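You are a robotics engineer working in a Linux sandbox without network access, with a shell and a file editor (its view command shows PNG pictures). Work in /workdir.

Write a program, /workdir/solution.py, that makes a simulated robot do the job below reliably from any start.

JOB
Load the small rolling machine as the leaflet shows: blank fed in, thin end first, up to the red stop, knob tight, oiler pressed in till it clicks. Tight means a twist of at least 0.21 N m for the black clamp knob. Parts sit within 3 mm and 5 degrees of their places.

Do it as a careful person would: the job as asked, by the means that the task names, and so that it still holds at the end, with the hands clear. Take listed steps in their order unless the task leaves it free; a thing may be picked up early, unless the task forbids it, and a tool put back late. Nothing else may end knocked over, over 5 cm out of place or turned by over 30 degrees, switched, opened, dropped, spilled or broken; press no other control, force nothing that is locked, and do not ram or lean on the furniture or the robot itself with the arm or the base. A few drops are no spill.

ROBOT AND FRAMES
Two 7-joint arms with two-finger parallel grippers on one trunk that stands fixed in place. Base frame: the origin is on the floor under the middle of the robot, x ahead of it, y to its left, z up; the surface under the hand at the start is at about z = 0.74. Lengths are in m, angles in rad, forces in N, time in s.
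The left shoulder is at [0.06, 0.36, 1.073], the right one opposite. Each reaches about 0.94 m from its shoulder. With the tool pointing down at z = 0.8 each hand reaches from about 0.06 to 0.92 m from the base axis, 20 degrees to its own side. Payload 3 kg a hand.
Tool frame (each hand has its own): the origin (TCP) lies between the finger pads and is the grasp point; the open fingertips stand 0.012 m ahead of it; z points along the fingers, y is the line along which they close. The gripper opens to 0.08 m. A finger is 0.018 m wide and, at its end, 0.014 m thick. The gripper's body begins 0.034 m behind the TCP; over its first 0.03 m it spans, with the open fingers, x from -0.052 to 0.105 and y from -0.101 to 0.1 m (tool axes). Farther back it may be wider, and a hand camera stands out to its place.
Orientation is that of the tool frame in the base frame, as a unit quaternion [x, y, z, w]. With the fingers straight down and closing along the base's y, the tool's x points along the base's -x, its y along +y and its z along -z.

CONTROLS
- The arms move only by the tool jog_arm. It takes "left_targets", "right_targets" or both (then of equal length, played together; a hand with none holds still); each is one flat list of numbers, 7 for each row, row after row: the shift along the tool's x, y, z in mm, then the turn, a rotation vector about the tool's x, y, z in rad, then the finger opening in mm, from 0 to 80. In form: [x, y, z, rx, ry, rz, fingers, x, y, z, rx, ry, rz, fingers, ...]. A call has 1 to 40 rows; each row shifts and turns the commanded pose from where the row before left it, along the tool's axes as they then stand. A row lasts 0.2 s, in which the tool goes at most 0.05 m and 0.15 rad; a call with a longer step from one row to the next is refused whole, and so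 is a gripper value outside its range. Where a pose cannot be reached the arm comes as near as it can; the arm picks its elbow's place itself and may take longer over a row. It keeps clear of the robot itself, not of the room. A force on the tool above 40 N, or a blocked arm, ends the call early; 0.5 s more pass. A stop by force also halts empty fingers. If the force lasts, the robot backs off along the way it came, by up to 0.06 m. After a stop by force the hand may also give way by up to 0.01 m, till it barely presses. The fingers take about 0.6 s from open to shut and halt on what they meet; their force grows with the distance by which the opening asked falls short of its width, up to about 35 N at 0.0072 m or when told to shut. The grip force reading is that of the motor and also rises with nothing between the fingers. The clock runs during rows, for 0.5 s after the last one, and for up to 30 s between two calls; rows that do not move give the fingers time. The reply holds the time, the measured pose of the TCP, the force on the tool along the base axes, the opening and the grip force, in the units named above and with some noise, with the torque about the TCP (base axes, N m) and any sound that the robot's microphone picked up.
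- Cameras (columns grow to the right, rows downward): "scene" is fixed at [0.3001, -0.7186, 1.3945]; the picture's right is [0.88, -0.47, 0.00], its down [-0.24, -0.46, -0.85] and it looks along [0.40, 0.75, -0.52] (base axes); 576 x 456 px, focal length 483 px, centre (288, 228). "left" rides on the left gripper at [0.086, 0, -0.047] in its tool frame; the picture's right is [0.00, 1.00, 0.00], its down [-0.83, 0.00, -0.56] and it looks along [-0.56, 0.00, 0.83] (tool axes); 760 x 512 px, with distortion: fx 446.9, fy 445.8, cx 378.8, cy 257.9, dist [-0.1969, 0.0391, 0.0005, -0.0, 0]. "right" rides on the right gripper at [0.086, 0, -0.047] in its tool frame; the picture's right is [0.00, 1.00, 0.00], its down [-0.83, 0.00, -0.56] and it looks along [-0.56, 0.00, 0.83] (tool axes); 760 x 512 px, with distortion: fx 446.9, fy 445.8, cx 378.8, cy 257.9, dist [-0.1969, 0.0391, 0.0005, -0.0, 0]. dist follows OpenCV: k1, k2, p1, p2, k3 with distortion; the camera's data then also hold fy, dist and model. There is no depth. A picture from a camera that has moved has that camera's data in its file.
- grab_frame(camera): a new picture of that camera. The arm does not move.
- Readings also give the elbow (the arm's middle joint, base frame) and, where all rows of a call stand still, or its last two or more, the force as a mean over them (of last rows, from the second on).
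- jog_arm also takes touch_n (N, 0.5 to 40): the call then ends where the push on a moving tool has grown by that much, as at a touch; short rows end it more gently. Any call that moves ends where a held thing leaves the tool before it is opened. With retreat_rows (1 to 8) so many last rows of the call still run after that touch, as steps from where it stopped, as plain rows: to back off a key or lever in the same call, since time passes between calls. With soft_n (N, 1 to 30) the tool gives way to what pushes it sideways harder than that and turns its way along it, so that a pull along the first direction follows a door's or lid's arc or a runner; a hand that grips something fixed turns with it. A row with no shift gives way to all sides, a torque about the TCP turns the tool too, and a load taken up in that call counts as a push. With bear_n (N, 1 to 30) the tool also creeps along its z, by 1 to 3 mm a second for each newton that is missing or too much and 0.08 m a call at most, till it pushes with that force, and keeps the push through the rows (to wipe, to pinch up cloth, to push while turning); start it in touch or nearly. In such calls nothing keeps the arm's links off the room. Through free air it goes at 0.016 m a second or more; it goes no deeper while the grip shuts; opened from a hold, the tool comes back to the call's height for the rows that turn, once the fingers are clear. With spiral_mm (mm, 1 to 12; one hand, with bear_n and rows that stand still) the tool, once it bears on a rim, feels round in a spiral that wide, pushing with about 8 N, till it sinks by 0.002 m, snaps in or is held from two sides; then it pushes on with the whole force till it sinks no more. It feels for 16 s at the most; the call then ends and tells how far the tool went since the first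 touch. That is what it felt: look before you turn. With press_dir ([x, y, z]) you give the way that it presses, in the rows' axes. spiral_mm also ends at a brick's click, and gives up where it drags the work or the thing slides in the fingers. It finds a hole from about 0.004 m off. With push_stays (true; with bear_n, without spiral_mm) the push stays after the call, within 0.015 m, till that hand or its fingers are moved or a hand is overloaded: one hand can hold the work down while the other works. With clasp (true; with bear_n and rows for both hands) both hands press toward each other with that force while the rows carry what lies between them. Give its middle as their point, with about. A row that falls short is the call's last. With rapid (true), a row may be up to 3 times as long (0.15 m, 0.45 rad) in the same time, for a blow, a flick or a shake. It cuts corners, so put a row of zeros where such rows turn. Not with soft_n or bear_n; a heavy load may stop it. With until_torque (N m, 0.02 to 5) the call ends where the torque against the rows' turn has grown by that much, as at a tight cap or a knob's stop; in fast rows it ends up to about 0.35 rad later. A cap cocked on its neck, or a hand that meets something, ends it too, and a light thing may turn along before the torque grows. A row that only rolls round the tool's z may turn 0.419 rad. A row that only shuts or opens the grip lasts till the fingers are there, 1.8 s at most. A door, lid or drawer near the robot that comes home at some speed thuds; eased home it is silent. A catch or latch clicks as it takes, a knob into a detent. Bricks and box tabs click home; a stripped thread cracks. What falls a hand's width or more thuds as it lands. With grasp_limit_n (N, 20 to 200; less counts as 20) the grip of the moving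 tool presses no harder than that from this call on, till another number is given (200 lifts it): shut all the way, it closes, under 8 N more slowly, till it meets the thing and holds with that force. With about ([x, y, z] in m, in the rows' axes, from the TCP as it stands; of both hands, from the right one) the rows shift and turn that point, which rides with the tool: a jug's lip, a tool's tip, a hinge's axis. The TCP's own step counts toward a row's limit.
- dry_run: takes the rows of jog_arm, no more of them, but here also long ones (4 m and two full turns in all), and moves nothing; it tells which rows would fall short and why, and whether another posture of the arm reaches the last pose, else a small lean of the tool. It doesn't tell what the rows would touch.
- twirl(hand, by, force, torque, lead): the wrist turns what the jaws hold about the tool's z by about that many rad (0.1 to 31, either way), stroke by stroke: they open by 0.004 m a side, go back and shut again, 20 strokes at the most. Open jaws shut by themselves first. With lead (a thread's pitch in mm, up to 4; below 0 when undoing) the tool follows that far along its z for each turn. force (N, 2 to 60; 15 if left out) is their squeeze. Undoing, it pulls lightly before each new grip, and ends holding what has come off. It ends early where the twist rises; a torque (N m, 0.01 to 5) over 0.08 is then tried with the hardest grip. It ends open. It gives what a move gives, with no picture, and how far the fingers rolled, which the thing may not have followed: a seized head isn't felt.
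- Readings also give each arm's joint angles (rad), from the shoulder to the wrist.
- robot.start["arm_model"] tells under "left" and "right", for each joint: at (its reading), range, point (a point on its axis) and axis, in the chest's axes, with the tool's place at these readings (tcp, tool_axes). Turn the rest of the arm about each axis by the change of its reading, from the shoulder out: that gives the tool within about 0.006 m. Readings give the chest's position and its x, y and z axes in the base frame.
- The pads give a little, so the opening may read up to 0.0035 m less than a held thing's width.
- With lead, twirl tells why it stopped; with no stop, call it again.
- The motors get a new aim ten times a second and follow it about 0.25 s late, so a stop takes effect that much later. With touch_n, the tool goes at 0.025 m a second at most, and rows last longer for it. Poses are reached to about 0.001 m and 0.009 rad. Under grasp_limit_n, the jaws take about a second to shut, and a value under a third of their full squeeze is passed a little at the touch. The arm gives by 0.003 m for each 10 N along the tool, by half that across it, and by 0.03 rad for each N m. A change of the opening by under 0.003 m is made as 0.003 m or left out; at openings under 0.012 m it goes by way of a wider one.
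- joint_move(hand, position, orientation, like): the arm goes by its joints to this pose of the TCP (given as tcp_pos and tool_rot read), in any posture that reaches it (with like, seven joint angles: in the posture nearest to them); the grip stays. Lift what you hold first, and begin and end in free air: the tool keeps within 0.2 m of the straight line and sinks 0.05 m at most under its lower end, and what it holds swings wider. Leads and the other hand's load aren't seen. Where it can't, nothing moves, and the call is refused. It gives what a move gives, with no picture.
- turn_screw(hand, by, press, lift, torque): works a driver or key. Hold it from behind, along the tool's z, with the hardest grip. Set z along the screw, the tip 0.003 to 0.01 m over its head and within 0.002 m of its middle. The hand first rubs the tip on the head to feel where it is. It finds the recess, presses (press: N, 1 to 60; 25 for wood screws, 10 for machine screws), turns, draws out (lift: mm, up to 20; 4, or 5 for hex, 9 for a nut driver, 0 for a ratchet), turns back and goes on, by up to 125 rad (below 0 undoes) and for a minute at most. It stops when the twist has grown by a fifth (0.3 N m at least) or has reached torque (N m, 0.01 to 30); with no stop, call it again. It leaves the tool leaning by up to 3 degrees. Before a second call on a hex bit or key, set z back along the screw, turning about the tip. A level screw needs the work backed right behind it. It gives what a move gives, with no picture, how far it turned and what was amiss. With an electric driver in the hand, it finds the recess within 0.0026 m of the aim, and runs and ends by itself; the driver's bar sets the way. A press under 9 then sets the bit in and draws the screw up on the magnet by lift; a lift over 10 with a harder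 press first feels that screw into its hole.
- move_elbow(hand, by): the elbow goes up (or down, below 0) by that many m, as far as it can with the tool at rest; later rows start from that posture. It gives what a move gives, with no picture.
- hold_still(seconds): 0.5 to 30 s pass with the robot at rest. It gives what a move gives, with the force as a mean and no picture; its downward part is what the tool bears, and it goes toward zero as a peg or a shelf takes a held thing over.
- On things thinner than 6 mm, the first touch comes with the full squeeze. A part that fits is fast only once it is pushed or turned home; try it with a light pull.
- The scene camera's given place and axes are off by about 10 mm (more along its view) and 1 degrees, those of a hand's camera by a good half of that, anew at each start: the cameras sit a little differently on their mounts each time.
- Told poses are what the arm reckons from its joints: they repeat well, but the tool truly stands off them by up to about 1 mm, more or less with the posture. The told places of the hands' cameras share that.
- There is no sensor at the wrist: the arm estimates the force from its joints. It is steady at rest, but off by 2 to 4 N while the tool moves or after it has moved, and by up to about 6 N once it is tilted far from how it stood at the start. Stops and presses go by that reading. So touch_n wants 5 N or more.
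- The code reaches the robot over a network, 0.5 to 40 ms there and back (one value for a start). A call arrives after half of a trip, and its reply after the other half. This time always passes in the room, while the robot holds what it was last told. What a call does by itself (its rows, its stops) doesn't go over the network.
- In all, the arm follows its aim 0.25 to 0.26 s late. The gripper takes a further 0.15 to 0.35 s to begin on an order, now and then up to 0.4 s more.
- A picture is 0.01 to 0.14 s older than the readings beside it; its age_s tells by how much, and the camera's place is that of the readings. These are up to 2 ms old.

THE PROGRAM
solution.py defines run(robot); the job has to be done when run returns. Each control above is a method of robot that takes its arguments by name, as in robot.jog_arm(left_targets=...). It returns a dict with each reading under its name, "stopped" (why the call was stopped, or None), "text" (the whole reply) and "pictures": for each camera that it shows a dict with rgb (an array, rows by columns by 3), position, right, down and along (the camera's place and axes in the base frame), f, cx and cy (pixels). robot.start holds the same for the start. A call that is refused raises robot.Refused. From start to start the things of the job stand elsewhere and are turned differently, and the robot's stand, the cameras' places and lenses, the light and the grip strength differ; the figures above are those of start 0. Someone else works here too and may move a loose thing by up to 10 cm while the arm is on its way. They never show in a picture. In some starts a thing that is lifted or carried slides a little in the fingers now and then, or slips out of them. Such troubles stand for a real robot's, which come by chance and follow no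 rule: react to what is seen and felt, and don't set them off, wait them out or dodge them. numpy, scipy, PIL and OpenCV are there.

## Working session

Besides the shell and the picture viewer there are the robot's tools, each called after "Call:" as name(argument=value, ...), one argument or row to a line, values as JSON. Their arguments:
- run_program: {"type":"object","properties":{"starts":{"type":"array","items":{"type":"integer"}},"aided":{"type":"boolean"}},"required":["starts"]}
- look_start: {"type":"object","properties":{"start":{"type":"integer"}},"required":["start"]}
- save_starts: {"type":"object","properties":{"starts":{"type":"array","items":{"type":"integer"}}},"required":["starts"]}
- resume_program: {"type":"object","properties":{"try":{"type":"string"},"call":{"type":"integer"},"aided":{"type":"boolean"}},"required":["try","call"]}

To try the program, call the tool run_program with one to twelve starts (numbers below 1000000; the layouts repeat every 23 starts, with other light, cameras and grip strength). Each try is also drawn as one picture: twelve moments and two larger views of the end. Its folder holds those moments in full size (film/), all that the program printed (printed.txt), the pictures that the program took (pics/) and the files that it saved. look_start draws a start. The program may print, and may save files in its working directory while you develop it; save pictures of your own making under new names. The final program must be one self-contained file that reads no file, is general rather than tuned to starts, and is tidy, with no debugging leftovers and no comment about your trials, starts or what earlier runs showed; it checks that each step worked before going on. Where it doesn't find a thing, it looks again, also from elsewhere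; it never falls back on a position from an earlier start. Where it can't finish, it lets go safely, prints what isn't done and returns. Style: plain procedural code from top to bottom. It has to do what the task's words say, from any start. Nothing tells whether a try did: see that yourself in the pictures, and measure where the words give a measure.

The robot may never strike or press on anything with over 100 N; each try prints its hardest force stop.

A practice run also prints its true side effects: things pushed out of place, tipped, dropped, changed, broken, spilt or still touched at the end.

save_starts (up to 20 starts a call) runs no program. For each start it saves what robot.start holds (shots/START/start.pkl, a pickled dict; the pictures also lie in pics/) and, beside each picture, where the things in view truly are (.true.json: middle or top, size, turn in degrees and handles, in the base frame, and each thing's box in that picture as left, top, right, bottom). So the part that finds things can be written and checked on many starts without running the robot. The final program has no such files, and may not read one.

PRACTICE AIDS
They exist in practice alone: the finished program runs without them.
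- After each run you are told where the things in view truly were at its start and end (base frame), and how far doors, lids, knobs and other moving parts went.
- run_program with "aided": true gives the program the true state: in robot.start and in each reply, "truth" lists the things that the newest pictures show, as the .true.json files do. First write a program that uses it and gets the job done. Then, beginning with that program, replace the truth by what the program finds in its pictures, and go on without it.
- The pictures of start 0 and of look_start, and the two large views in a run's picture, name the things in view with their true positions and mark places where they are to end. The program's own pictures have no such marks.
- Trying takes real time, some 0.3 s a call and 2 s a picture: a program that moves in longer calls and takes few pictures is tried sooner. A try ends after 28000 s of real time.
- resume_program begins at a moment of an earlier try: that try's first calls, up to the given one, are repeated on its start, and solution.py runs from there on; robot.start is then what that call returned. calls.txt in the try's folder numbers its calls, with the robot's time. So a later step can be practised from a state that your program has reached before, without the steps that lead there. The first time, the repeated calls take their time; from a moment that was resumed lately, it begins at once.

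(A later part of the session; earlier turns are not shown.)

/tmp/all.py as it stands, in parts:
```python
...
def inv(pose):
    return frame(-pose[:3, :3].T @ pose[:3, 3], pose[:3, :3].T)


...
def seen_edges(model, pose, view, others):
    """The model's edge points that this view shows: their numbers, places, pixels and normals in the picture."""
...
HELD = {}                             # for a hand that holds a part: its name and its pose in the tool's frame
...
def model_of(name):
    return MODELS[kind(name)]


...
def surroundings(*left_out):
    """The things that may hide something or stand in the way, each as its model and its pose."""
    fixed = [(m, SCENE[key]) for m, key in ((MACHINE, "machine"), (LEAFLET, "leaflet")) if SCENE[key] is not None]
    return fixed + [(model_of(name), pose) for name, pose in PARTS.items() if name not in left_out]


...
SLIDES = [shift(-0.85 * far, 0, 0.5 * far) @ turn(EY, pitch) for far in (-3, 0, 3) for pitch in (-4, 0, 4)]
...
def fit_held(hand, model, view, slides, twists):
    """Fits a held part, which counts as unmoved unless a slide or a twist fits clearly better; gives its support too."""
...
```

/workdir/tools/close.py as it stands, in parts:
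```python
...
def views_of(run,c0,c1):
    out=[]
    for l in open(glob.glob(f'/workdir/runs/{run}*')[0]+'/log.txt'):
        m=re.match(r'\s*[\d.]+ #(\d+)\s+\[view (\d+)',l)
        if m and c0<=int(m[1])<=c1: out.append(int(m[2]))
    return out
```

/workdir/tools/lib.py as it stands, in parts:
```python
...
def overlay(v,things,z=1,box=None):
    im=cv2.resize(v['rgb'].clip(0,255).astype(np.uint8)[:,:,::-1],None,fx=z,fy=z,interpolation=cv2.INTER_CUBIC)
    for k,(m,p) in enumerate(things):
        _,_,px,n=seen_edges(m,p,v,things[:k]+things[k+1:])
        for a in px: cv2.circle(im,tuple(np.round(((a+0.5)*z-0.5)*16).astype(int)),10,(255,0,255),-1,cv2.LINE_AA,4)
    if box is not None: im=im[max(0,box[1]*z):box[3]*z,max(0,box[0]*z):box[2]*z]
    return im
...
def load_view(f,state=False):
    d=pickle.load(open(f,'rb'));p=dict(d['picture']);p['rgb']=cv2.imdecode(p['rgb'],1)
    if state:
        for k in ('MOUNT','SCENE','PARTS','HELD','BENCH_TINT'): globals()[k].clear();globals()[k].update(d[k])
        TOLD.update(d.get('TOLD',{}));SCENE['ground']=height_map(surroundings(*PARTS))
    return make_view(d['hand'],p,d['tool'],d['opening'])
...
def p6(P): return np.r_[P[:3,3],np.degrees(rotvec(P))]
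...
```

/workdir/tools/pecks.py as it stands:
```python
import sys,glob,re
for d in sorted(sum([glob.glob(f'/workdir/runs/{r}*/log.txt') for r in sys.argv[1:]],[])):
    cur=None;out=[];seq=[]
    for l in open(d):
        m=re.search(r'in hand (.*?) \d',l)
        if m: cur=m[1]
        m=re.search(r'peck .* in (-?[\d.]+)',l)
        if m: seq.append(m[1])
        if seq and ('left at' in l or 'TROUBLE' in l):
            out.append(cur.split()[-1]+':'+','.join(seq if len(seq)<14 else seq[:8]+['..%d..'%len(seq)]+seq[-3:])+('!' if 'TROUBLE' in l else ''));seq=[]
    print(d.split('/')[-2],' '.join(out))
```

```bash
cd /workdir && tools/lg 063_start114 "===== stop" 170 | awk '/===== bush/{exit} {print}' | head -150
```

```text
 136.2 #77 ===== stop call 77
 136.2 #77 plan stop via None stop left direct 4.3 detour inf
 147.8 #80 again stop 0.79 [620.86 275.44 739.94 -0.07 -0.01 5.03] [0.1 0.72]
 147.8 #80 review bush 0.64 [0.2 0.1]
 151.8 #83 down None [-0.47 0.43 -0.14 0.03 0.03 -0.3] [-0.3 -0.6 0.]
 153.1 #84 grip 25.4 26.0 45.2 [0.2 -0.5 -1.6]
 153.1 #85 in hand stop False 0.86 [-0.04 -0.23 -0.16 0.18 0. 1.]
 156.1 #88 in hand stop True 0.96 [0.07 -0.02 -0.04 -0.02 -0. 0.03]
 160.7 #90 in hand stop True 0.91 [-0.14 0.03 0.09 -0.05 0.01 0.1]
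 160.7 #90 machine [-0.17 0.5 -0.31] [-0. -0. -0.]
 160.7 #90 off [107.93 0.48]
 167.3 #94 in hand stop True 0.92 [-0. -0.02 -0.02 0. 0. -0.03]
 167.3 #94 machine [-0.19 0.39 0.1] [0. -0.01 0.06]
 167.3 #94 off [1.2 0.08]
 169.9 #96 peck [0 0] True in 1.2 [0.38 0.16 10.83 0. -0.05 -0.09] [0.4 0.2 -0.6]
 172.2 #98 peck [-1 0] True in 1.3 [1.51 0.34 10.73 0.05 -0.29 0.] [-0.7 0.6 0.8]
 174.6 #100 peck [0 -1] True in 1.2 [0.37 1.16 10.83 0.34 0.07 -0.11] [-0.3 0.2 1.1]
 176.9 #102 peck [0 1] True in -0.1 [0.7 0.7 12.13 0.25 -0. -0.1] [-0.3 0.1 -0.3]
 177.8 #104 in hand stop True 0.91 [-0.06 0.02 0.03 -0. -0. -0.03]
 180.3 #106 peck [1 0] True in 1.2 [-0.54 0.21 10.79 0.11 0.19 -0.08] [-0.4 -0.8 -0.8]
 182.7 #108 peck [-1 -1] True in 0.3 [0.73 0.28 11.69 0.33 -0.08 -0.06] [1. 0.1 -1.2]
 185.1 #110 peck [-1 1] True in 0.0 [0.15 0.56 11.99 0.26 0.02 0.09] [0.7 0.2 -1.3]
 187.3 #112 peck [1 -1] True in 1.0 [-0.22 0.68 10.99 0.27 0.17 -0.01] [-1.3 0.3 0.]
 189.6 #114 peck [1 1] True in 0.0 [0.48 0.76 11.99 0.25 0.01 -0.07] [0.1 0.5 0.]
 190.5 #116 in hand stop True 0.89 [-0.07 -0.02 0.05 -0.04 -0. 0.02]
 192.9 #118 peck [-2 0] True in -0.1 [0.2 0.22 12.12 0.09 -0.1 -0.08] [-0.1 -0.2 0.7]
 195.2 #120 peck [0 -2] True in 0.6 [0.13 1.2 11.42 0.25 -0.12 -0.08] [-0.6 1.7 -0.9]
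 197.5 #122 peck [0 2] True in -0.0 [0.3 0.62 12.03 0.09 -0.1 -0.08] [-0.8 1.2 0.4]
 199.7 #124 peck [2 0] True in 1.3 [-1.18 0.15 10.72 0.1 0.06 -0.1] [-1.7 0.5 -1.2]
 202.0 #126 peck [-2 -1] True in -0.0 [0.73 0.9 12.02 0.25 -0.12 -0.08] [0.3 -0.2 0.2]
 203.0 #128 in hand stop True 0.88 [-0.11 0.03 0.05 -0.03 -0. 0.02]
 205.3 #130 peck [-2 1] True in 0.0 [0.45 0.54 11.96 0.09 -0.08 -0.11] [-0.3 0.1 0.1]
 207.6 #132 peck [-1 -2] True in 0.9 [0.91 1.46 11.06 0.16 -0.17 -0.1] [-1.7 0.7 1.7]
 209.9 #134 peck [-1 2] True in 0.2 [0.75 0.23 11.76 0.09 -0.08 -0.11] [-0.4 -0.1 -0.1]
 212.3 #136 peck [1 -2] True in 0.4 [0.29 1.32 11.56 0.25 -0.1 -0.11] [0.1 1.2 -0.3]
 214.6 #138 peck [1 2] True in 0.0 [0.39 0.42 11.96 0.25 -0.1 -0.11] [-1.2 0. 0.6]
 215.5 #140 in hand stop True 0.90 [-0.12 -0.01 0.09 -0.03 -0. 0.01]
 217.8 #142 peck [2 -1] True in 0.8 [-0.65 0.39 11.25 0.12 0.11 -0.14] [-0.9 1.4 0.2]
 220.1 #144 peck [2 1] True in 0.4 [0.13 0.75 11.65 0.1 -0.05 -0.12] [0. -0.2 1.2]
 222.3 #146 peck [-2 -2] True in 0.2 [0.86 0.63 11.85 0.26 -0.07 -0.13] [-0.1 1. -0.1]
 224.7 #148 peck [-2 2] True in 0.2 [0.53 0.05 11.85 0.1 -0.05 -0.12] [-0.5 0.4 -0.3]
 227.0 #150 peck [2 -2] True in 0.6 [-0.19 1.01 11.45 0.19 0.02 -0.13] [-0.5 1.2 0.1]
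 227.9 #152 in hand stop True 0.87 [-0.05 0. 0.03 0.01 -0.01 0.01]
 230.3 #154 peck [2 2] True in 0.4 [0.07 0.11 11.62 0.11 -0.07 -0.13] [-1. -0.8 0.6]
 232.7 #156 peck [-3 0] True in 0.2 [0.8 0.69 11.82 0.27 -0.08 -0.13] [-0.1 0.8 0.4]
 234.9 #158 peck [0 -3] True in 0.2 [0.47 0.41 11.81 0.11 -0.07 -0.13] [-0.4 0.3 -0.3]
 237.3 #160 peck [0 3] True in 0.2 [-0.03 0.71 11.82 0.11 -0.07 -0.13] [-1.2 -0.2 -0.4]
 239.5 #162 peck [3 0] True in 0.5 [0.67 0.41 11.52 0.11 -0.07 -0.13] [-1. 0.9 1.2]
 240.4 #164 in hand stop True 0.90 [0. 0.01 -0.01 0.01 0. -0.01]
 242.8 #166 peck [-3 -1] True in 0.3 [0.71 0.48 11.72 0.26 -0.09 -0.12] [-0.2 0.6 -0.2]
 245.2 #168 peck [-3 1] True in 0.1 [-0.09 0.47 11.92 0.03 0.01 -0.12] [-0.2 1.3 0.6]
 247.5 #170 peck [-1 -3] True in 0.4 [0.37 -0.1 11.62 0.1 -0.08 -0.12] [-1.4 0.3 0.]
 249.8 #172 peck [-1 3] True in 0.2 [0.17 0.3 11.82 0.1 -0.08 -0.12] [-0.3 0.6 0.4]
 251.8 #174 peck [1 -3] True in 0.2 [0.85 0.46 11.82 0.08 -0.24 -0.1] [-0.8 0.7 0.1]
 252.8 #176 in hand stop True 0.90 [-0. -0.01 0. 0.01 -0. 0.01]
 255.2 #178 peck [1 3] True in 0.4 [0.2 -0.4 11.62 0.11 -0.08 -0.13] [-0.6 0.4 0.7]
 257.5 #180 peck [3 -1] True in 0.1 [0.6 -0.2 11.92 0.11 -0.08 -0.13] [-0.7 1.2 0.4]
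 259.9 #182 peck [3 1] True in 0.2 [1.26 0.32 11.82 0.18 -0.17 -0.12] [-0.4 -0.7 2.1]
 260.9 #183 TROUBLE the stop does not go into its place
 260.9 #183 ===== stop call 183
 267.2 #185 in hand stop True 0.92 [-0.03 -0.01 0.05 -0.1 0. 0.08]
 267.2 #185 put back 0 0
 274.0 #187 in hand stop True 0.94 [0.12 -0.05 -0.11 -0.01 -0. 0.]
 274.0 #187 machine [-0.23 -0.29 -0.27] [0. 0. -0.02]
 274.0 #187 off [23.68 0.53]
 277.2 #191 in hand stop True 0.95 [-0.01 -0. 0.01 0. -0.01 -0.02]
 277.2 #191 machine [-0.09 -0.57 -0.43] [0. -0. -0.01]
 277.2 #191 off [0.87 0.29]
 284.4 #197 again stop 0.74 [675.9 397.99 740.01 -0.2 0.35 150.53] [0.45 0.57]
 284.4 #197 plan stop via None stop left direct 3.9 detour inf
 288.7 #199 again stop 0.76 [675.93 397.92 739.95 -0.18 0.39 150.92] [0.08 0.39]
 292.8 #202 down None [0.36 0.01 0.62 -0.08 0.25 -0.24] [-0.4 -0.5 -2.1]
 294.5 #203 grip 25.4 26.0 44.5 [-0.5 0. -0.9]
 294.5 #204 in hand stop False 0.75 [0.44 -0.24 0.03 -0.34 0.02 1.12]
 297.5 #207 in hand stop True 0.97 [0.03 -0.01 -0.02 0. 0. 0.03]
 302.8 #209 in hand stop True 0.91 [-0.13 -0.02 0.09 -0.02 0. 0.1]
 302.8 #209 machine [-0.41 0.4 -0.43] [-0. 0.01 -0.02]
 302.8 #209 off [108.44 0.56]
 309.4 #213 in hand stop True 0.92 [0.06 -0. -0.04 0.06 0. -0.05]
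 309.4 #213 machine [-0.49 0.42 -0.29] [0.01 0.02 0.]
 309.4 #213 off [1.59 0.26]
 312.0 #215 peck [0 0] True in 0.6 [1.14 0.58 11.43 0.08 -0.2 0.14] [-1. 0.1 0.5]
 314.2 #217 peck [-1 0] True in -0.5 [0.46 0.21 12.53 0.1 -0.04 0.13] [-1.3 0.4 0.2]
 316.6 #219 peck [0 -1] True in 0.5 [1.22 1.53 11.53 0.17 -0.13 0.14] [1.4 0.6 0.5]
 318.9 #221 peck [0 1] True in 0.6 [1.04 -0.72 11.43 0.08 -0.2 0.14] [-0.4 -0.7 0.6]
 319.8 #223 in hand stop True 0.91 [-0.16 0.03 0.1 0.06 -0. -0.03]
 322.3 #225 peck [1 0] True in 0.8 [0.26 0.63 11.21 0.09 -0.09 0.17] [-1.5 0.1 0.1]
 324.5 #227 peck [-1 -1] True in -0.4 [0.52 0.35 12.41 0.16 -0.18 0.18] [-0.5 0.3 -0.1]
 326.8 #229 peck [-1 1] True in -0.5 [0.62 0.35 12.51 0.16 -0.18 0.18] [-0.9 -0.7 -0.5]
 329.1 #231 peck [1 -1] True in 0.6 [0.14 1.29 11.41 0.18 -0.02 0.16] [-1.4 0.4 -0.4]
 331.3 #233 peck [1 1] True in 0.5 [0.3 -0.29 11.51 0.02 0. 0.16] [-2.1 0.3 -0.2]
 332.3 #235 in hand stop True 0.92 [-0.09 0.02 0.05 0.01 0. -0.03]
 334.6 #237 peck [-2 0] True in -0.5 [0.27 0.71 12.54 0.08 -0.1 0.2] [-1.1 -0.1 0.6]
 336.9 #239 peck [0 -2] True in -0.5 [0.27 0.61 12.54 0.08 -0.1 0.2] [-1.1 0. 0.5]
 339.2 #241 peck [0 2] True in -0.3 [1.03 0.73 12.35 0.15 -0.19 0.21] [0.1 -0.3 0.2]
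 341.4 #243 peck [2 0] True in 0.5 [-0.33 0.31 11.54 0.08 -0.1 0.2] [-1.1 0.4 0.]
 343.7 #245 peck [-2 -1] True in -0.3 [0.49 0.74 12.34 0.1 0.06 0.19] [0.8 0.3 0.1]
 344.6 #247 in hand stop True 0.93 [-0. -0.01 0. 0. 0. -0.]
 347.0 #249 peck [-2 1] True in -0.2 [-0.29 0.54 12.24 0.1 0.06 0.19] [-0.8 -0.4 0.4]
 349.3 #251 peck [-1 -2] True in -0.5 [0.26 0.46 12.54 0.17 -0.03 0.2] [-0.9 0.3 -0.4]
 351.5 #253 peck [-1 2] True in -0.4 [0.66 0.76 12.44 0.17 -0.03 0.2] [-1. 0.1 0.4]
 353.7 #255 peck [1 -2] True in -0.5 [-0.14 0.86 12.54 0.17 -0.03 0.2] [-1. 0.7 -0.5]
 356.0 #257 peck [1 2] True in -0.5 [-0.14 0.46 12.54 0.17 -0.03 0.2] [-0.6 1.1 0.1]
 356.9 #259 in hand stop True 0.91 [-0.06 -0.01 0.04 0.01 -0. -0.]
 359.2 #261 peck [2 -1] True in -0.2 [-0.36 0.58 12.19 0.1 0.05 0.19] [-0.7 1. 0.5]
 361.5 #263 peck [2 1] True in 0.5 [-0.56 -0.02 11.49 0.1 0.05 0.19] [-1.1 -1. 0.1]
 363.7 #265 peck [-2 -2] True in -0.3 [-0.1 0.61 12.29 0.17 -0.04 0.2] [0.3 1.1 1.]
 365.9 #267 peck [-2 2] True in -0.5 [0.1 0.31 12.49 0.17 -0.04 0.2] [-0.2 0.6 0.8]
 368.2 #269 peck [2 -2] True in -0.6 [-0.2 0.71 12.59 0.17 -0.04 0.2] [-1.3 0.2 0.8]
 369.1 #271 in hand stop True 0.91 [0.1 -0.02 -0.07 0.02 0.01 0.01]
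 371.4 #273 peck [2 2] True in -0.6 [0.04 0.6 12.58 0.16 -0.06 0.19] [-0.2 -0.1 -0.4]
 373.6 #275 peck [-3 0] True in -0.3 [-0.02 0.78 12.28 0.09 0.03 0.19] [0.2 0.2 0.1]
 375.9 #277 peck [0 -3] True in -0.5 [0.04 0.8 12.48 0.16 -0.06 0.19] [-1.6 0.2 0.3]
 378.1 #279 peck [0 3] True in -0.5 [0.14 0.2 12.48 0.16 -0.06 0.19] [-0.5 0.5 0.2]
 380.5 #281 peck [3 0] True in 0.3 [-1.55 0.38 11.68 0.04 0.28 0.17] [-0.9 1.1 -0.2]
 381.4 #283 in hand stop True 0.86 [-0.12 0.02 0.06 0.06 0. -0.01]
 383.8 #285 peck [-3 -1] True in -0.3 [-0.46 0.37 12.3 0.02 0.23 0.18] [-0.3 -0.3 -1.3]
 386.0 #287 peck [-3 1] True in -0.3 [-0.45 0.47 12.3 0.02 0.23 0.18] [-1.4 0.7 0.5]
 388.3 #289 peck [-1 -3] True in -0.2 [0.17 0.51 12.2 -0.07 0.16 0.19] [-0.9 0.3 0.6]
 390.5 #291 peck [-1 3] True in -0.6 [-0.35 -0.03 12.6 0.02 0.23 0.18] [-0.2 0.6 0.3]
 392.9 #293 peck [1 -3] True in -0.2 [0.07 0.11 12.2 -0.07 0.16 0.19] [-0.6 1.2 -0.1]
 393.8 #295 in hand stop True 0.91 [-0.03 0.01 0.03 0.03 -0. -0.04]
 396.2 #297 peck [1 3] True in -0.4 [-0.22 -0.71 12.36 0.02 0.21 0.22] [-0.6 -0.7 0.1]
 398.5 #299 peck [3 -1] True in -0.4 [-0.2 -0.37 12.36 -0.07 0.14 0.23] [-1. 0.5 0.8]
 400.7 #301 peck [3 1] True in -0.2 [-0.02 -0.11 12.16 0.02 0.21 0.22] [-1.3 1.2 -1.6]
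 401.4 #302 TROUBLE the stop does not go into its place
 401.4 #302 ===== stop call 302
 407.8 #304 in hand stop True 0.91 [-0.06 -0.01 0.04 -0.04 0.01 0.02]
 407.8 #304 put back 0 0
 414.5 #306 in hand stop True 0.95 [0.09 -0.03 -0.09 0.02 -0. -0.01]
 414.5 #306 machine [-0.97 -0.39 -0.01] [-0. 0. -0.06]
 414.5 #306 off [24.46 0.1]
 417.6 #310 in hand stop True 0.96 [-0.03 0.01 0.02 0.02 -0.01 -0.03]
 417.6 #310 machine [-0.71 -0.61 -0.35] [0. 0. -0.03]
 417.6 #310 off [1.07 0.23]
 425.5 #316 again stop 0.82 [675.15 400.45 740.13 0.11 -0. 154.56] [1.43 4.66]
 425.5 #316 plan stop via None stop left direct 3.9 detour inf
 429.4 #318 again stop 0.87 [675.29 400.54 740.18 0.12 -0.02 154.1] [0.17 0.46]
 433.4 #321 down None [-0.02 -0.57 0.48 -0.1 0.24 -0.] [0. -0.7 -0.1]
 434.9 #322 grip 25.4 26.0 44.7 [0.2 -0.7 0.]
 434.9 #323 in hand stop False 0.91 [0.01 -0.06 -0.02 -0.16 0. 0.92]
 437.8 #326 in hand stop True 0.96 [0.17 -0.02 -0.1 -0.04 -0. -0.02]
 443.2 #328 in hand stop True 0.92 [-0.15 0.03 0.1 0.04 0. 0.13]
 443.2 #328 machine [-0.33 0.56 -0.27] [-0. 0.01 0.03]
 443.2 #328 off [107.56 0.41]
 449.8 #332 in hand stop True 0.92 [-0.14 -0.01 0.07 0.06 0. -0.]
 449.8 #332 machine [-0.33 0.56 -0.13] [0.01 0.01 0.04]
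 449.8 #332 off [2.1 0.39]
 452.5 #334 peck [0 0] False in 9.4 [0.45 0.04 2.62 -0.01 -0.11 0.14] [0.8 -1.9 -1.3]
 454.2 #335 home False short 0.3 [-2. -1.4 8.7]
```

```bash
cd /workdir && tools/lg 063_start109 "===== guard" 170 | head -90
```

```text
 684.1 #365 ===== guard call 365
 684.1 #365 plan guard via None guard right direct 7.5 detour inf
 689.0 #367 again guard 0.67 [853.13 -406.19 740.41 0.01 0.01 84.14] [0.54 0.08]
 692.9 #370 down None [0.44 -0.4 -0.01 -0.17 -0.19 -0.11] [1.2 0.3 0.3]
 694.2 #371 grip 23.0 24 43.9 [1.1 0.4 0.2]
 694.2 #372 in hand guard False 0.73 [-0.18 -0.06 -0.01 0.06 0.03 0.12]
 697.2 #375 in hand guard True 0.89 [0.01 -0.01 -0.01 0. 0. -0.01]
 702.1 #377 in hand guard True 0.85 [0.01 -0.02 0.02 0. 0.01 0.02]
 702.1 #377 machine [0.39 0.51 -0.57] [0. -0. 0.02]
 702.1 #377 off [85.76 0.26]
 707.7 #381 machine [-0.12 0.12 -0.26] [-0.03 -0.02 -0.11]
 707.7 #381 off [1.13 0.24]
 710.4 #383 tip 0 [-0.79 1.2 0.96 0.49 0.34 0.11] [-0.8 -0.4 0.4]
 714.0 #387 tip -1 [-1. 0.46 0.84 0.22 0.35 0.2] [0.3 -0.6 0.8]
 717.5 #391 tip 1 [-1.26 0.2 0.75 0.05 0.37 0.12] [0.5 -0.8 1.8]
 721.0 #395 tip -2 [-1.56 -0.1 0.72 0.05 0.37 0.12] [0.2 -0.8 0.6]
 724.2 #399 tip 2 [-0.86 0.2 0.75 0.05 0.37 0.12] [-0.1 -0.8 5.7]
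 727.6 #403 tip -0.5 [-1.36 -0.14 0.83 -0.02 0.33 0.24] [1.1 -1.3 1.]
 730.9 #407 tip 0.5 [-1.78 0.03 0.32 0.14 0.43 0.09] [1.2 -0.8 4.4]
 734.2 #411 tip -1.5 [-1.68 0.17 0.64 0.07 0.39 0.21] [0.6 -0.9 1.2]
 737.4 #415 tip 1.5 [-1.78 -0.06 0.92 0.07 0.39 0.21] [0.4 -0.6 5.2]
 740.7 #419 tip -3 [-1.48 0.21 0.63 0.14 0.43 0.09] [0.7 0.9 6.1]
 744.2 #423 tip 3 [-0.9 0.18 0.62 0.22 0.35 0.2] [0.8 -0.3 1.7]
 745.3 #425 TROUBLE the guard does not go into its slots
 745.3 #425 ===== guard call 425
 750.3 #427 in hand guard True 0.75 [0.42 0.17 -0.08 2.24 0.3 3.73]
 750.3 #427 put back 0 0
 757.1 #429 in hand guard True 0.75 [1.79 -0.13 2.28 0.69 0.78 1.29]
 757.1 #429 machine [0.17 0.73 -0.12] [0.02 0.01 0.]
 757.1 #429 off [20.12 1.65]
 760.6 #433 in hand guard True 0.74 [-0.02 0.02 0.02 0. 0. 0.03]
 760.6 #433 machine [0.34 0.85 -0.15] [0.02 0.01 0.]
 760.6 #433 off [0.59 0.24]
 768.5 #439 again guard 0.67 [664.45 -411.33 740.31 -0.03 -0.04 -179.79] [0.43 0.01]
 768.5 #439 plan guard via None guard right direct 7.5 detour inf
 772.0 #441 again guard 0.67 [664.52 -411.37 740.4 -0.04 -0.03 -179.87] [0.12 0.08]
 776.1 #444 down None [0.59 0.03 -0.34 -0.16 -0.11 -0.13] [1.7 -0.9 0.9]
 777.4 #445 grip 23.0 24 44.0 [1.6 -1. 0.6]
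 777.4 #446 in hand guard False 0.64 [0.22 -0.18 -0.19 0.16 0.01 0.1]
 780.4 #449 in hand guard True 0.83 [0.03 0.05 -0.02 0.02 -0. 0.03]
 785.4 #451 in hand guard True 0.82 [-0.03 0.02 0.01 -0.03 -0.01 0.]
 785.4 #451 machine [0.16 0.48 -0.77] [0. 0. -0.01]
 785.4 #451 off [87.54 0.1]
 791.5 #455 machine [0.15 0.39 -0.63] [-0.02 0. -0.03]
 791.5 #455 off [0.58 0.08]
 793.8 #457 tip 0 [-0.09 0.34 -2.9 -0.06 0.22 0.16] [1.4 -1.7 0.7]
 796.0 #458 level [0.95 3.24 9.48 -0.11 -0.09 0.2] [1.5 -0.5 -0.1]
 797.1 #459 righted [0.77 1.7 5.28 0.26 -0. 0.23] [2.3 -2. 0.1]
 799.0 #460 home False short 1.1 [0.2 -2.6 8.]
 799.0 #461 left at [0.62 0.01 1.08 0.03 0.02 0.42] [0.2 -2.6 8.]
 804.0 #466 watch guard 0.75 [-0.75 0.78 0.27 0.07 0.03 -0.01]
 804.0 #466 ===== finish guard call 466
 835.9 #483 inspect front rest 0.72 [0.5 0.2]
 835.9 #483 inspect rear rest 0.74 [0.4 0.3]
 835.9 #483 inspect stop 0.53 [1.2 0.7]
 835.9 #483 inspect bush 0.57 [0.5 0.5]
 835.9 #483 inspect blank 0.63 [0.2 0.1]
 835.9 #483 inspect pusher 0.75 [0.5 0.3]
 835.9 #483 inspect knob 0.63 [0.4 23.7]
 835.9 #483 inspect oiler 0.50 [0.5 0.1]
 835.9 #483 inspect guard 0.63 [1.3 0.1]
```

```bash
cd /workdir && cat > /tmp/g3.py <<'E'
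exec(open('/workdir/tools/close.py').read())
ims=[]
for n in views_of('063_start109',376,386)+views_of('063_start109',454,456):
    v=load_view(f'runs/063_start109/v{n:03d}.pkl',True)
    (hand,(name,ih)),=HELD.items()
    P=v['tool']@ih;m=model_of(name)
    print(n,len(seen_edges(m,P,v,surroundings())[0]),len(seen_edges(m,P,v,[])[0]))
    ims.append(overlay(v,[(m,P)]+surroundings()[:0],1))
    keen={**v,'slopes':v['slopes']*6}
    s,p=fit_held(hand,m,keen,SLIDES,(1.5,3,4.5,6));print('  ',s,p6(inv(v['tool'])@p@inv(ih)))
cv2.imwrite('/tmp/o.png',np.vstack([np.hstack(ims[:2]),np.hstack(ims[2:4])]))
E
python /tmp/g3.py; python tools/pecks.py 0[456] | awk '{print $1,$4}' | grep ,
```

```text
101 492 492
   0.7236462625274597 [-0.04  0.01  0.05  0.02  0.01  0.03]
102 210 492
   0.6042532253676075 [ 0.03  0.03 -0.07  0.1  -0.   -0.09]
103 292 492
   0.6093326739479917 [ 0.51  0.19 -0.07  2.06  0.14  3.51]
122 209 491
   0.5773237702751224 [ 0.13  0.04 -0.08  0.09  0.01  0.04]
042_start60 stop:0.2,9.0
042_start61 stop:0.7,8.4
049_start69 stop:0.7,8.4
049_start72 stop:1.5,7.7
049_start74 stop:0.5,8.7
049_start76 stop:0.4,8.3
058_start91 True:-0.3,8.0
062_start101 True:0.7,8.8
063_start114 True:1.2,1.3,1.2,-0.1,1.2,0.3,0.0,1.0,..37..,0.4,0.1,0.2!
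```

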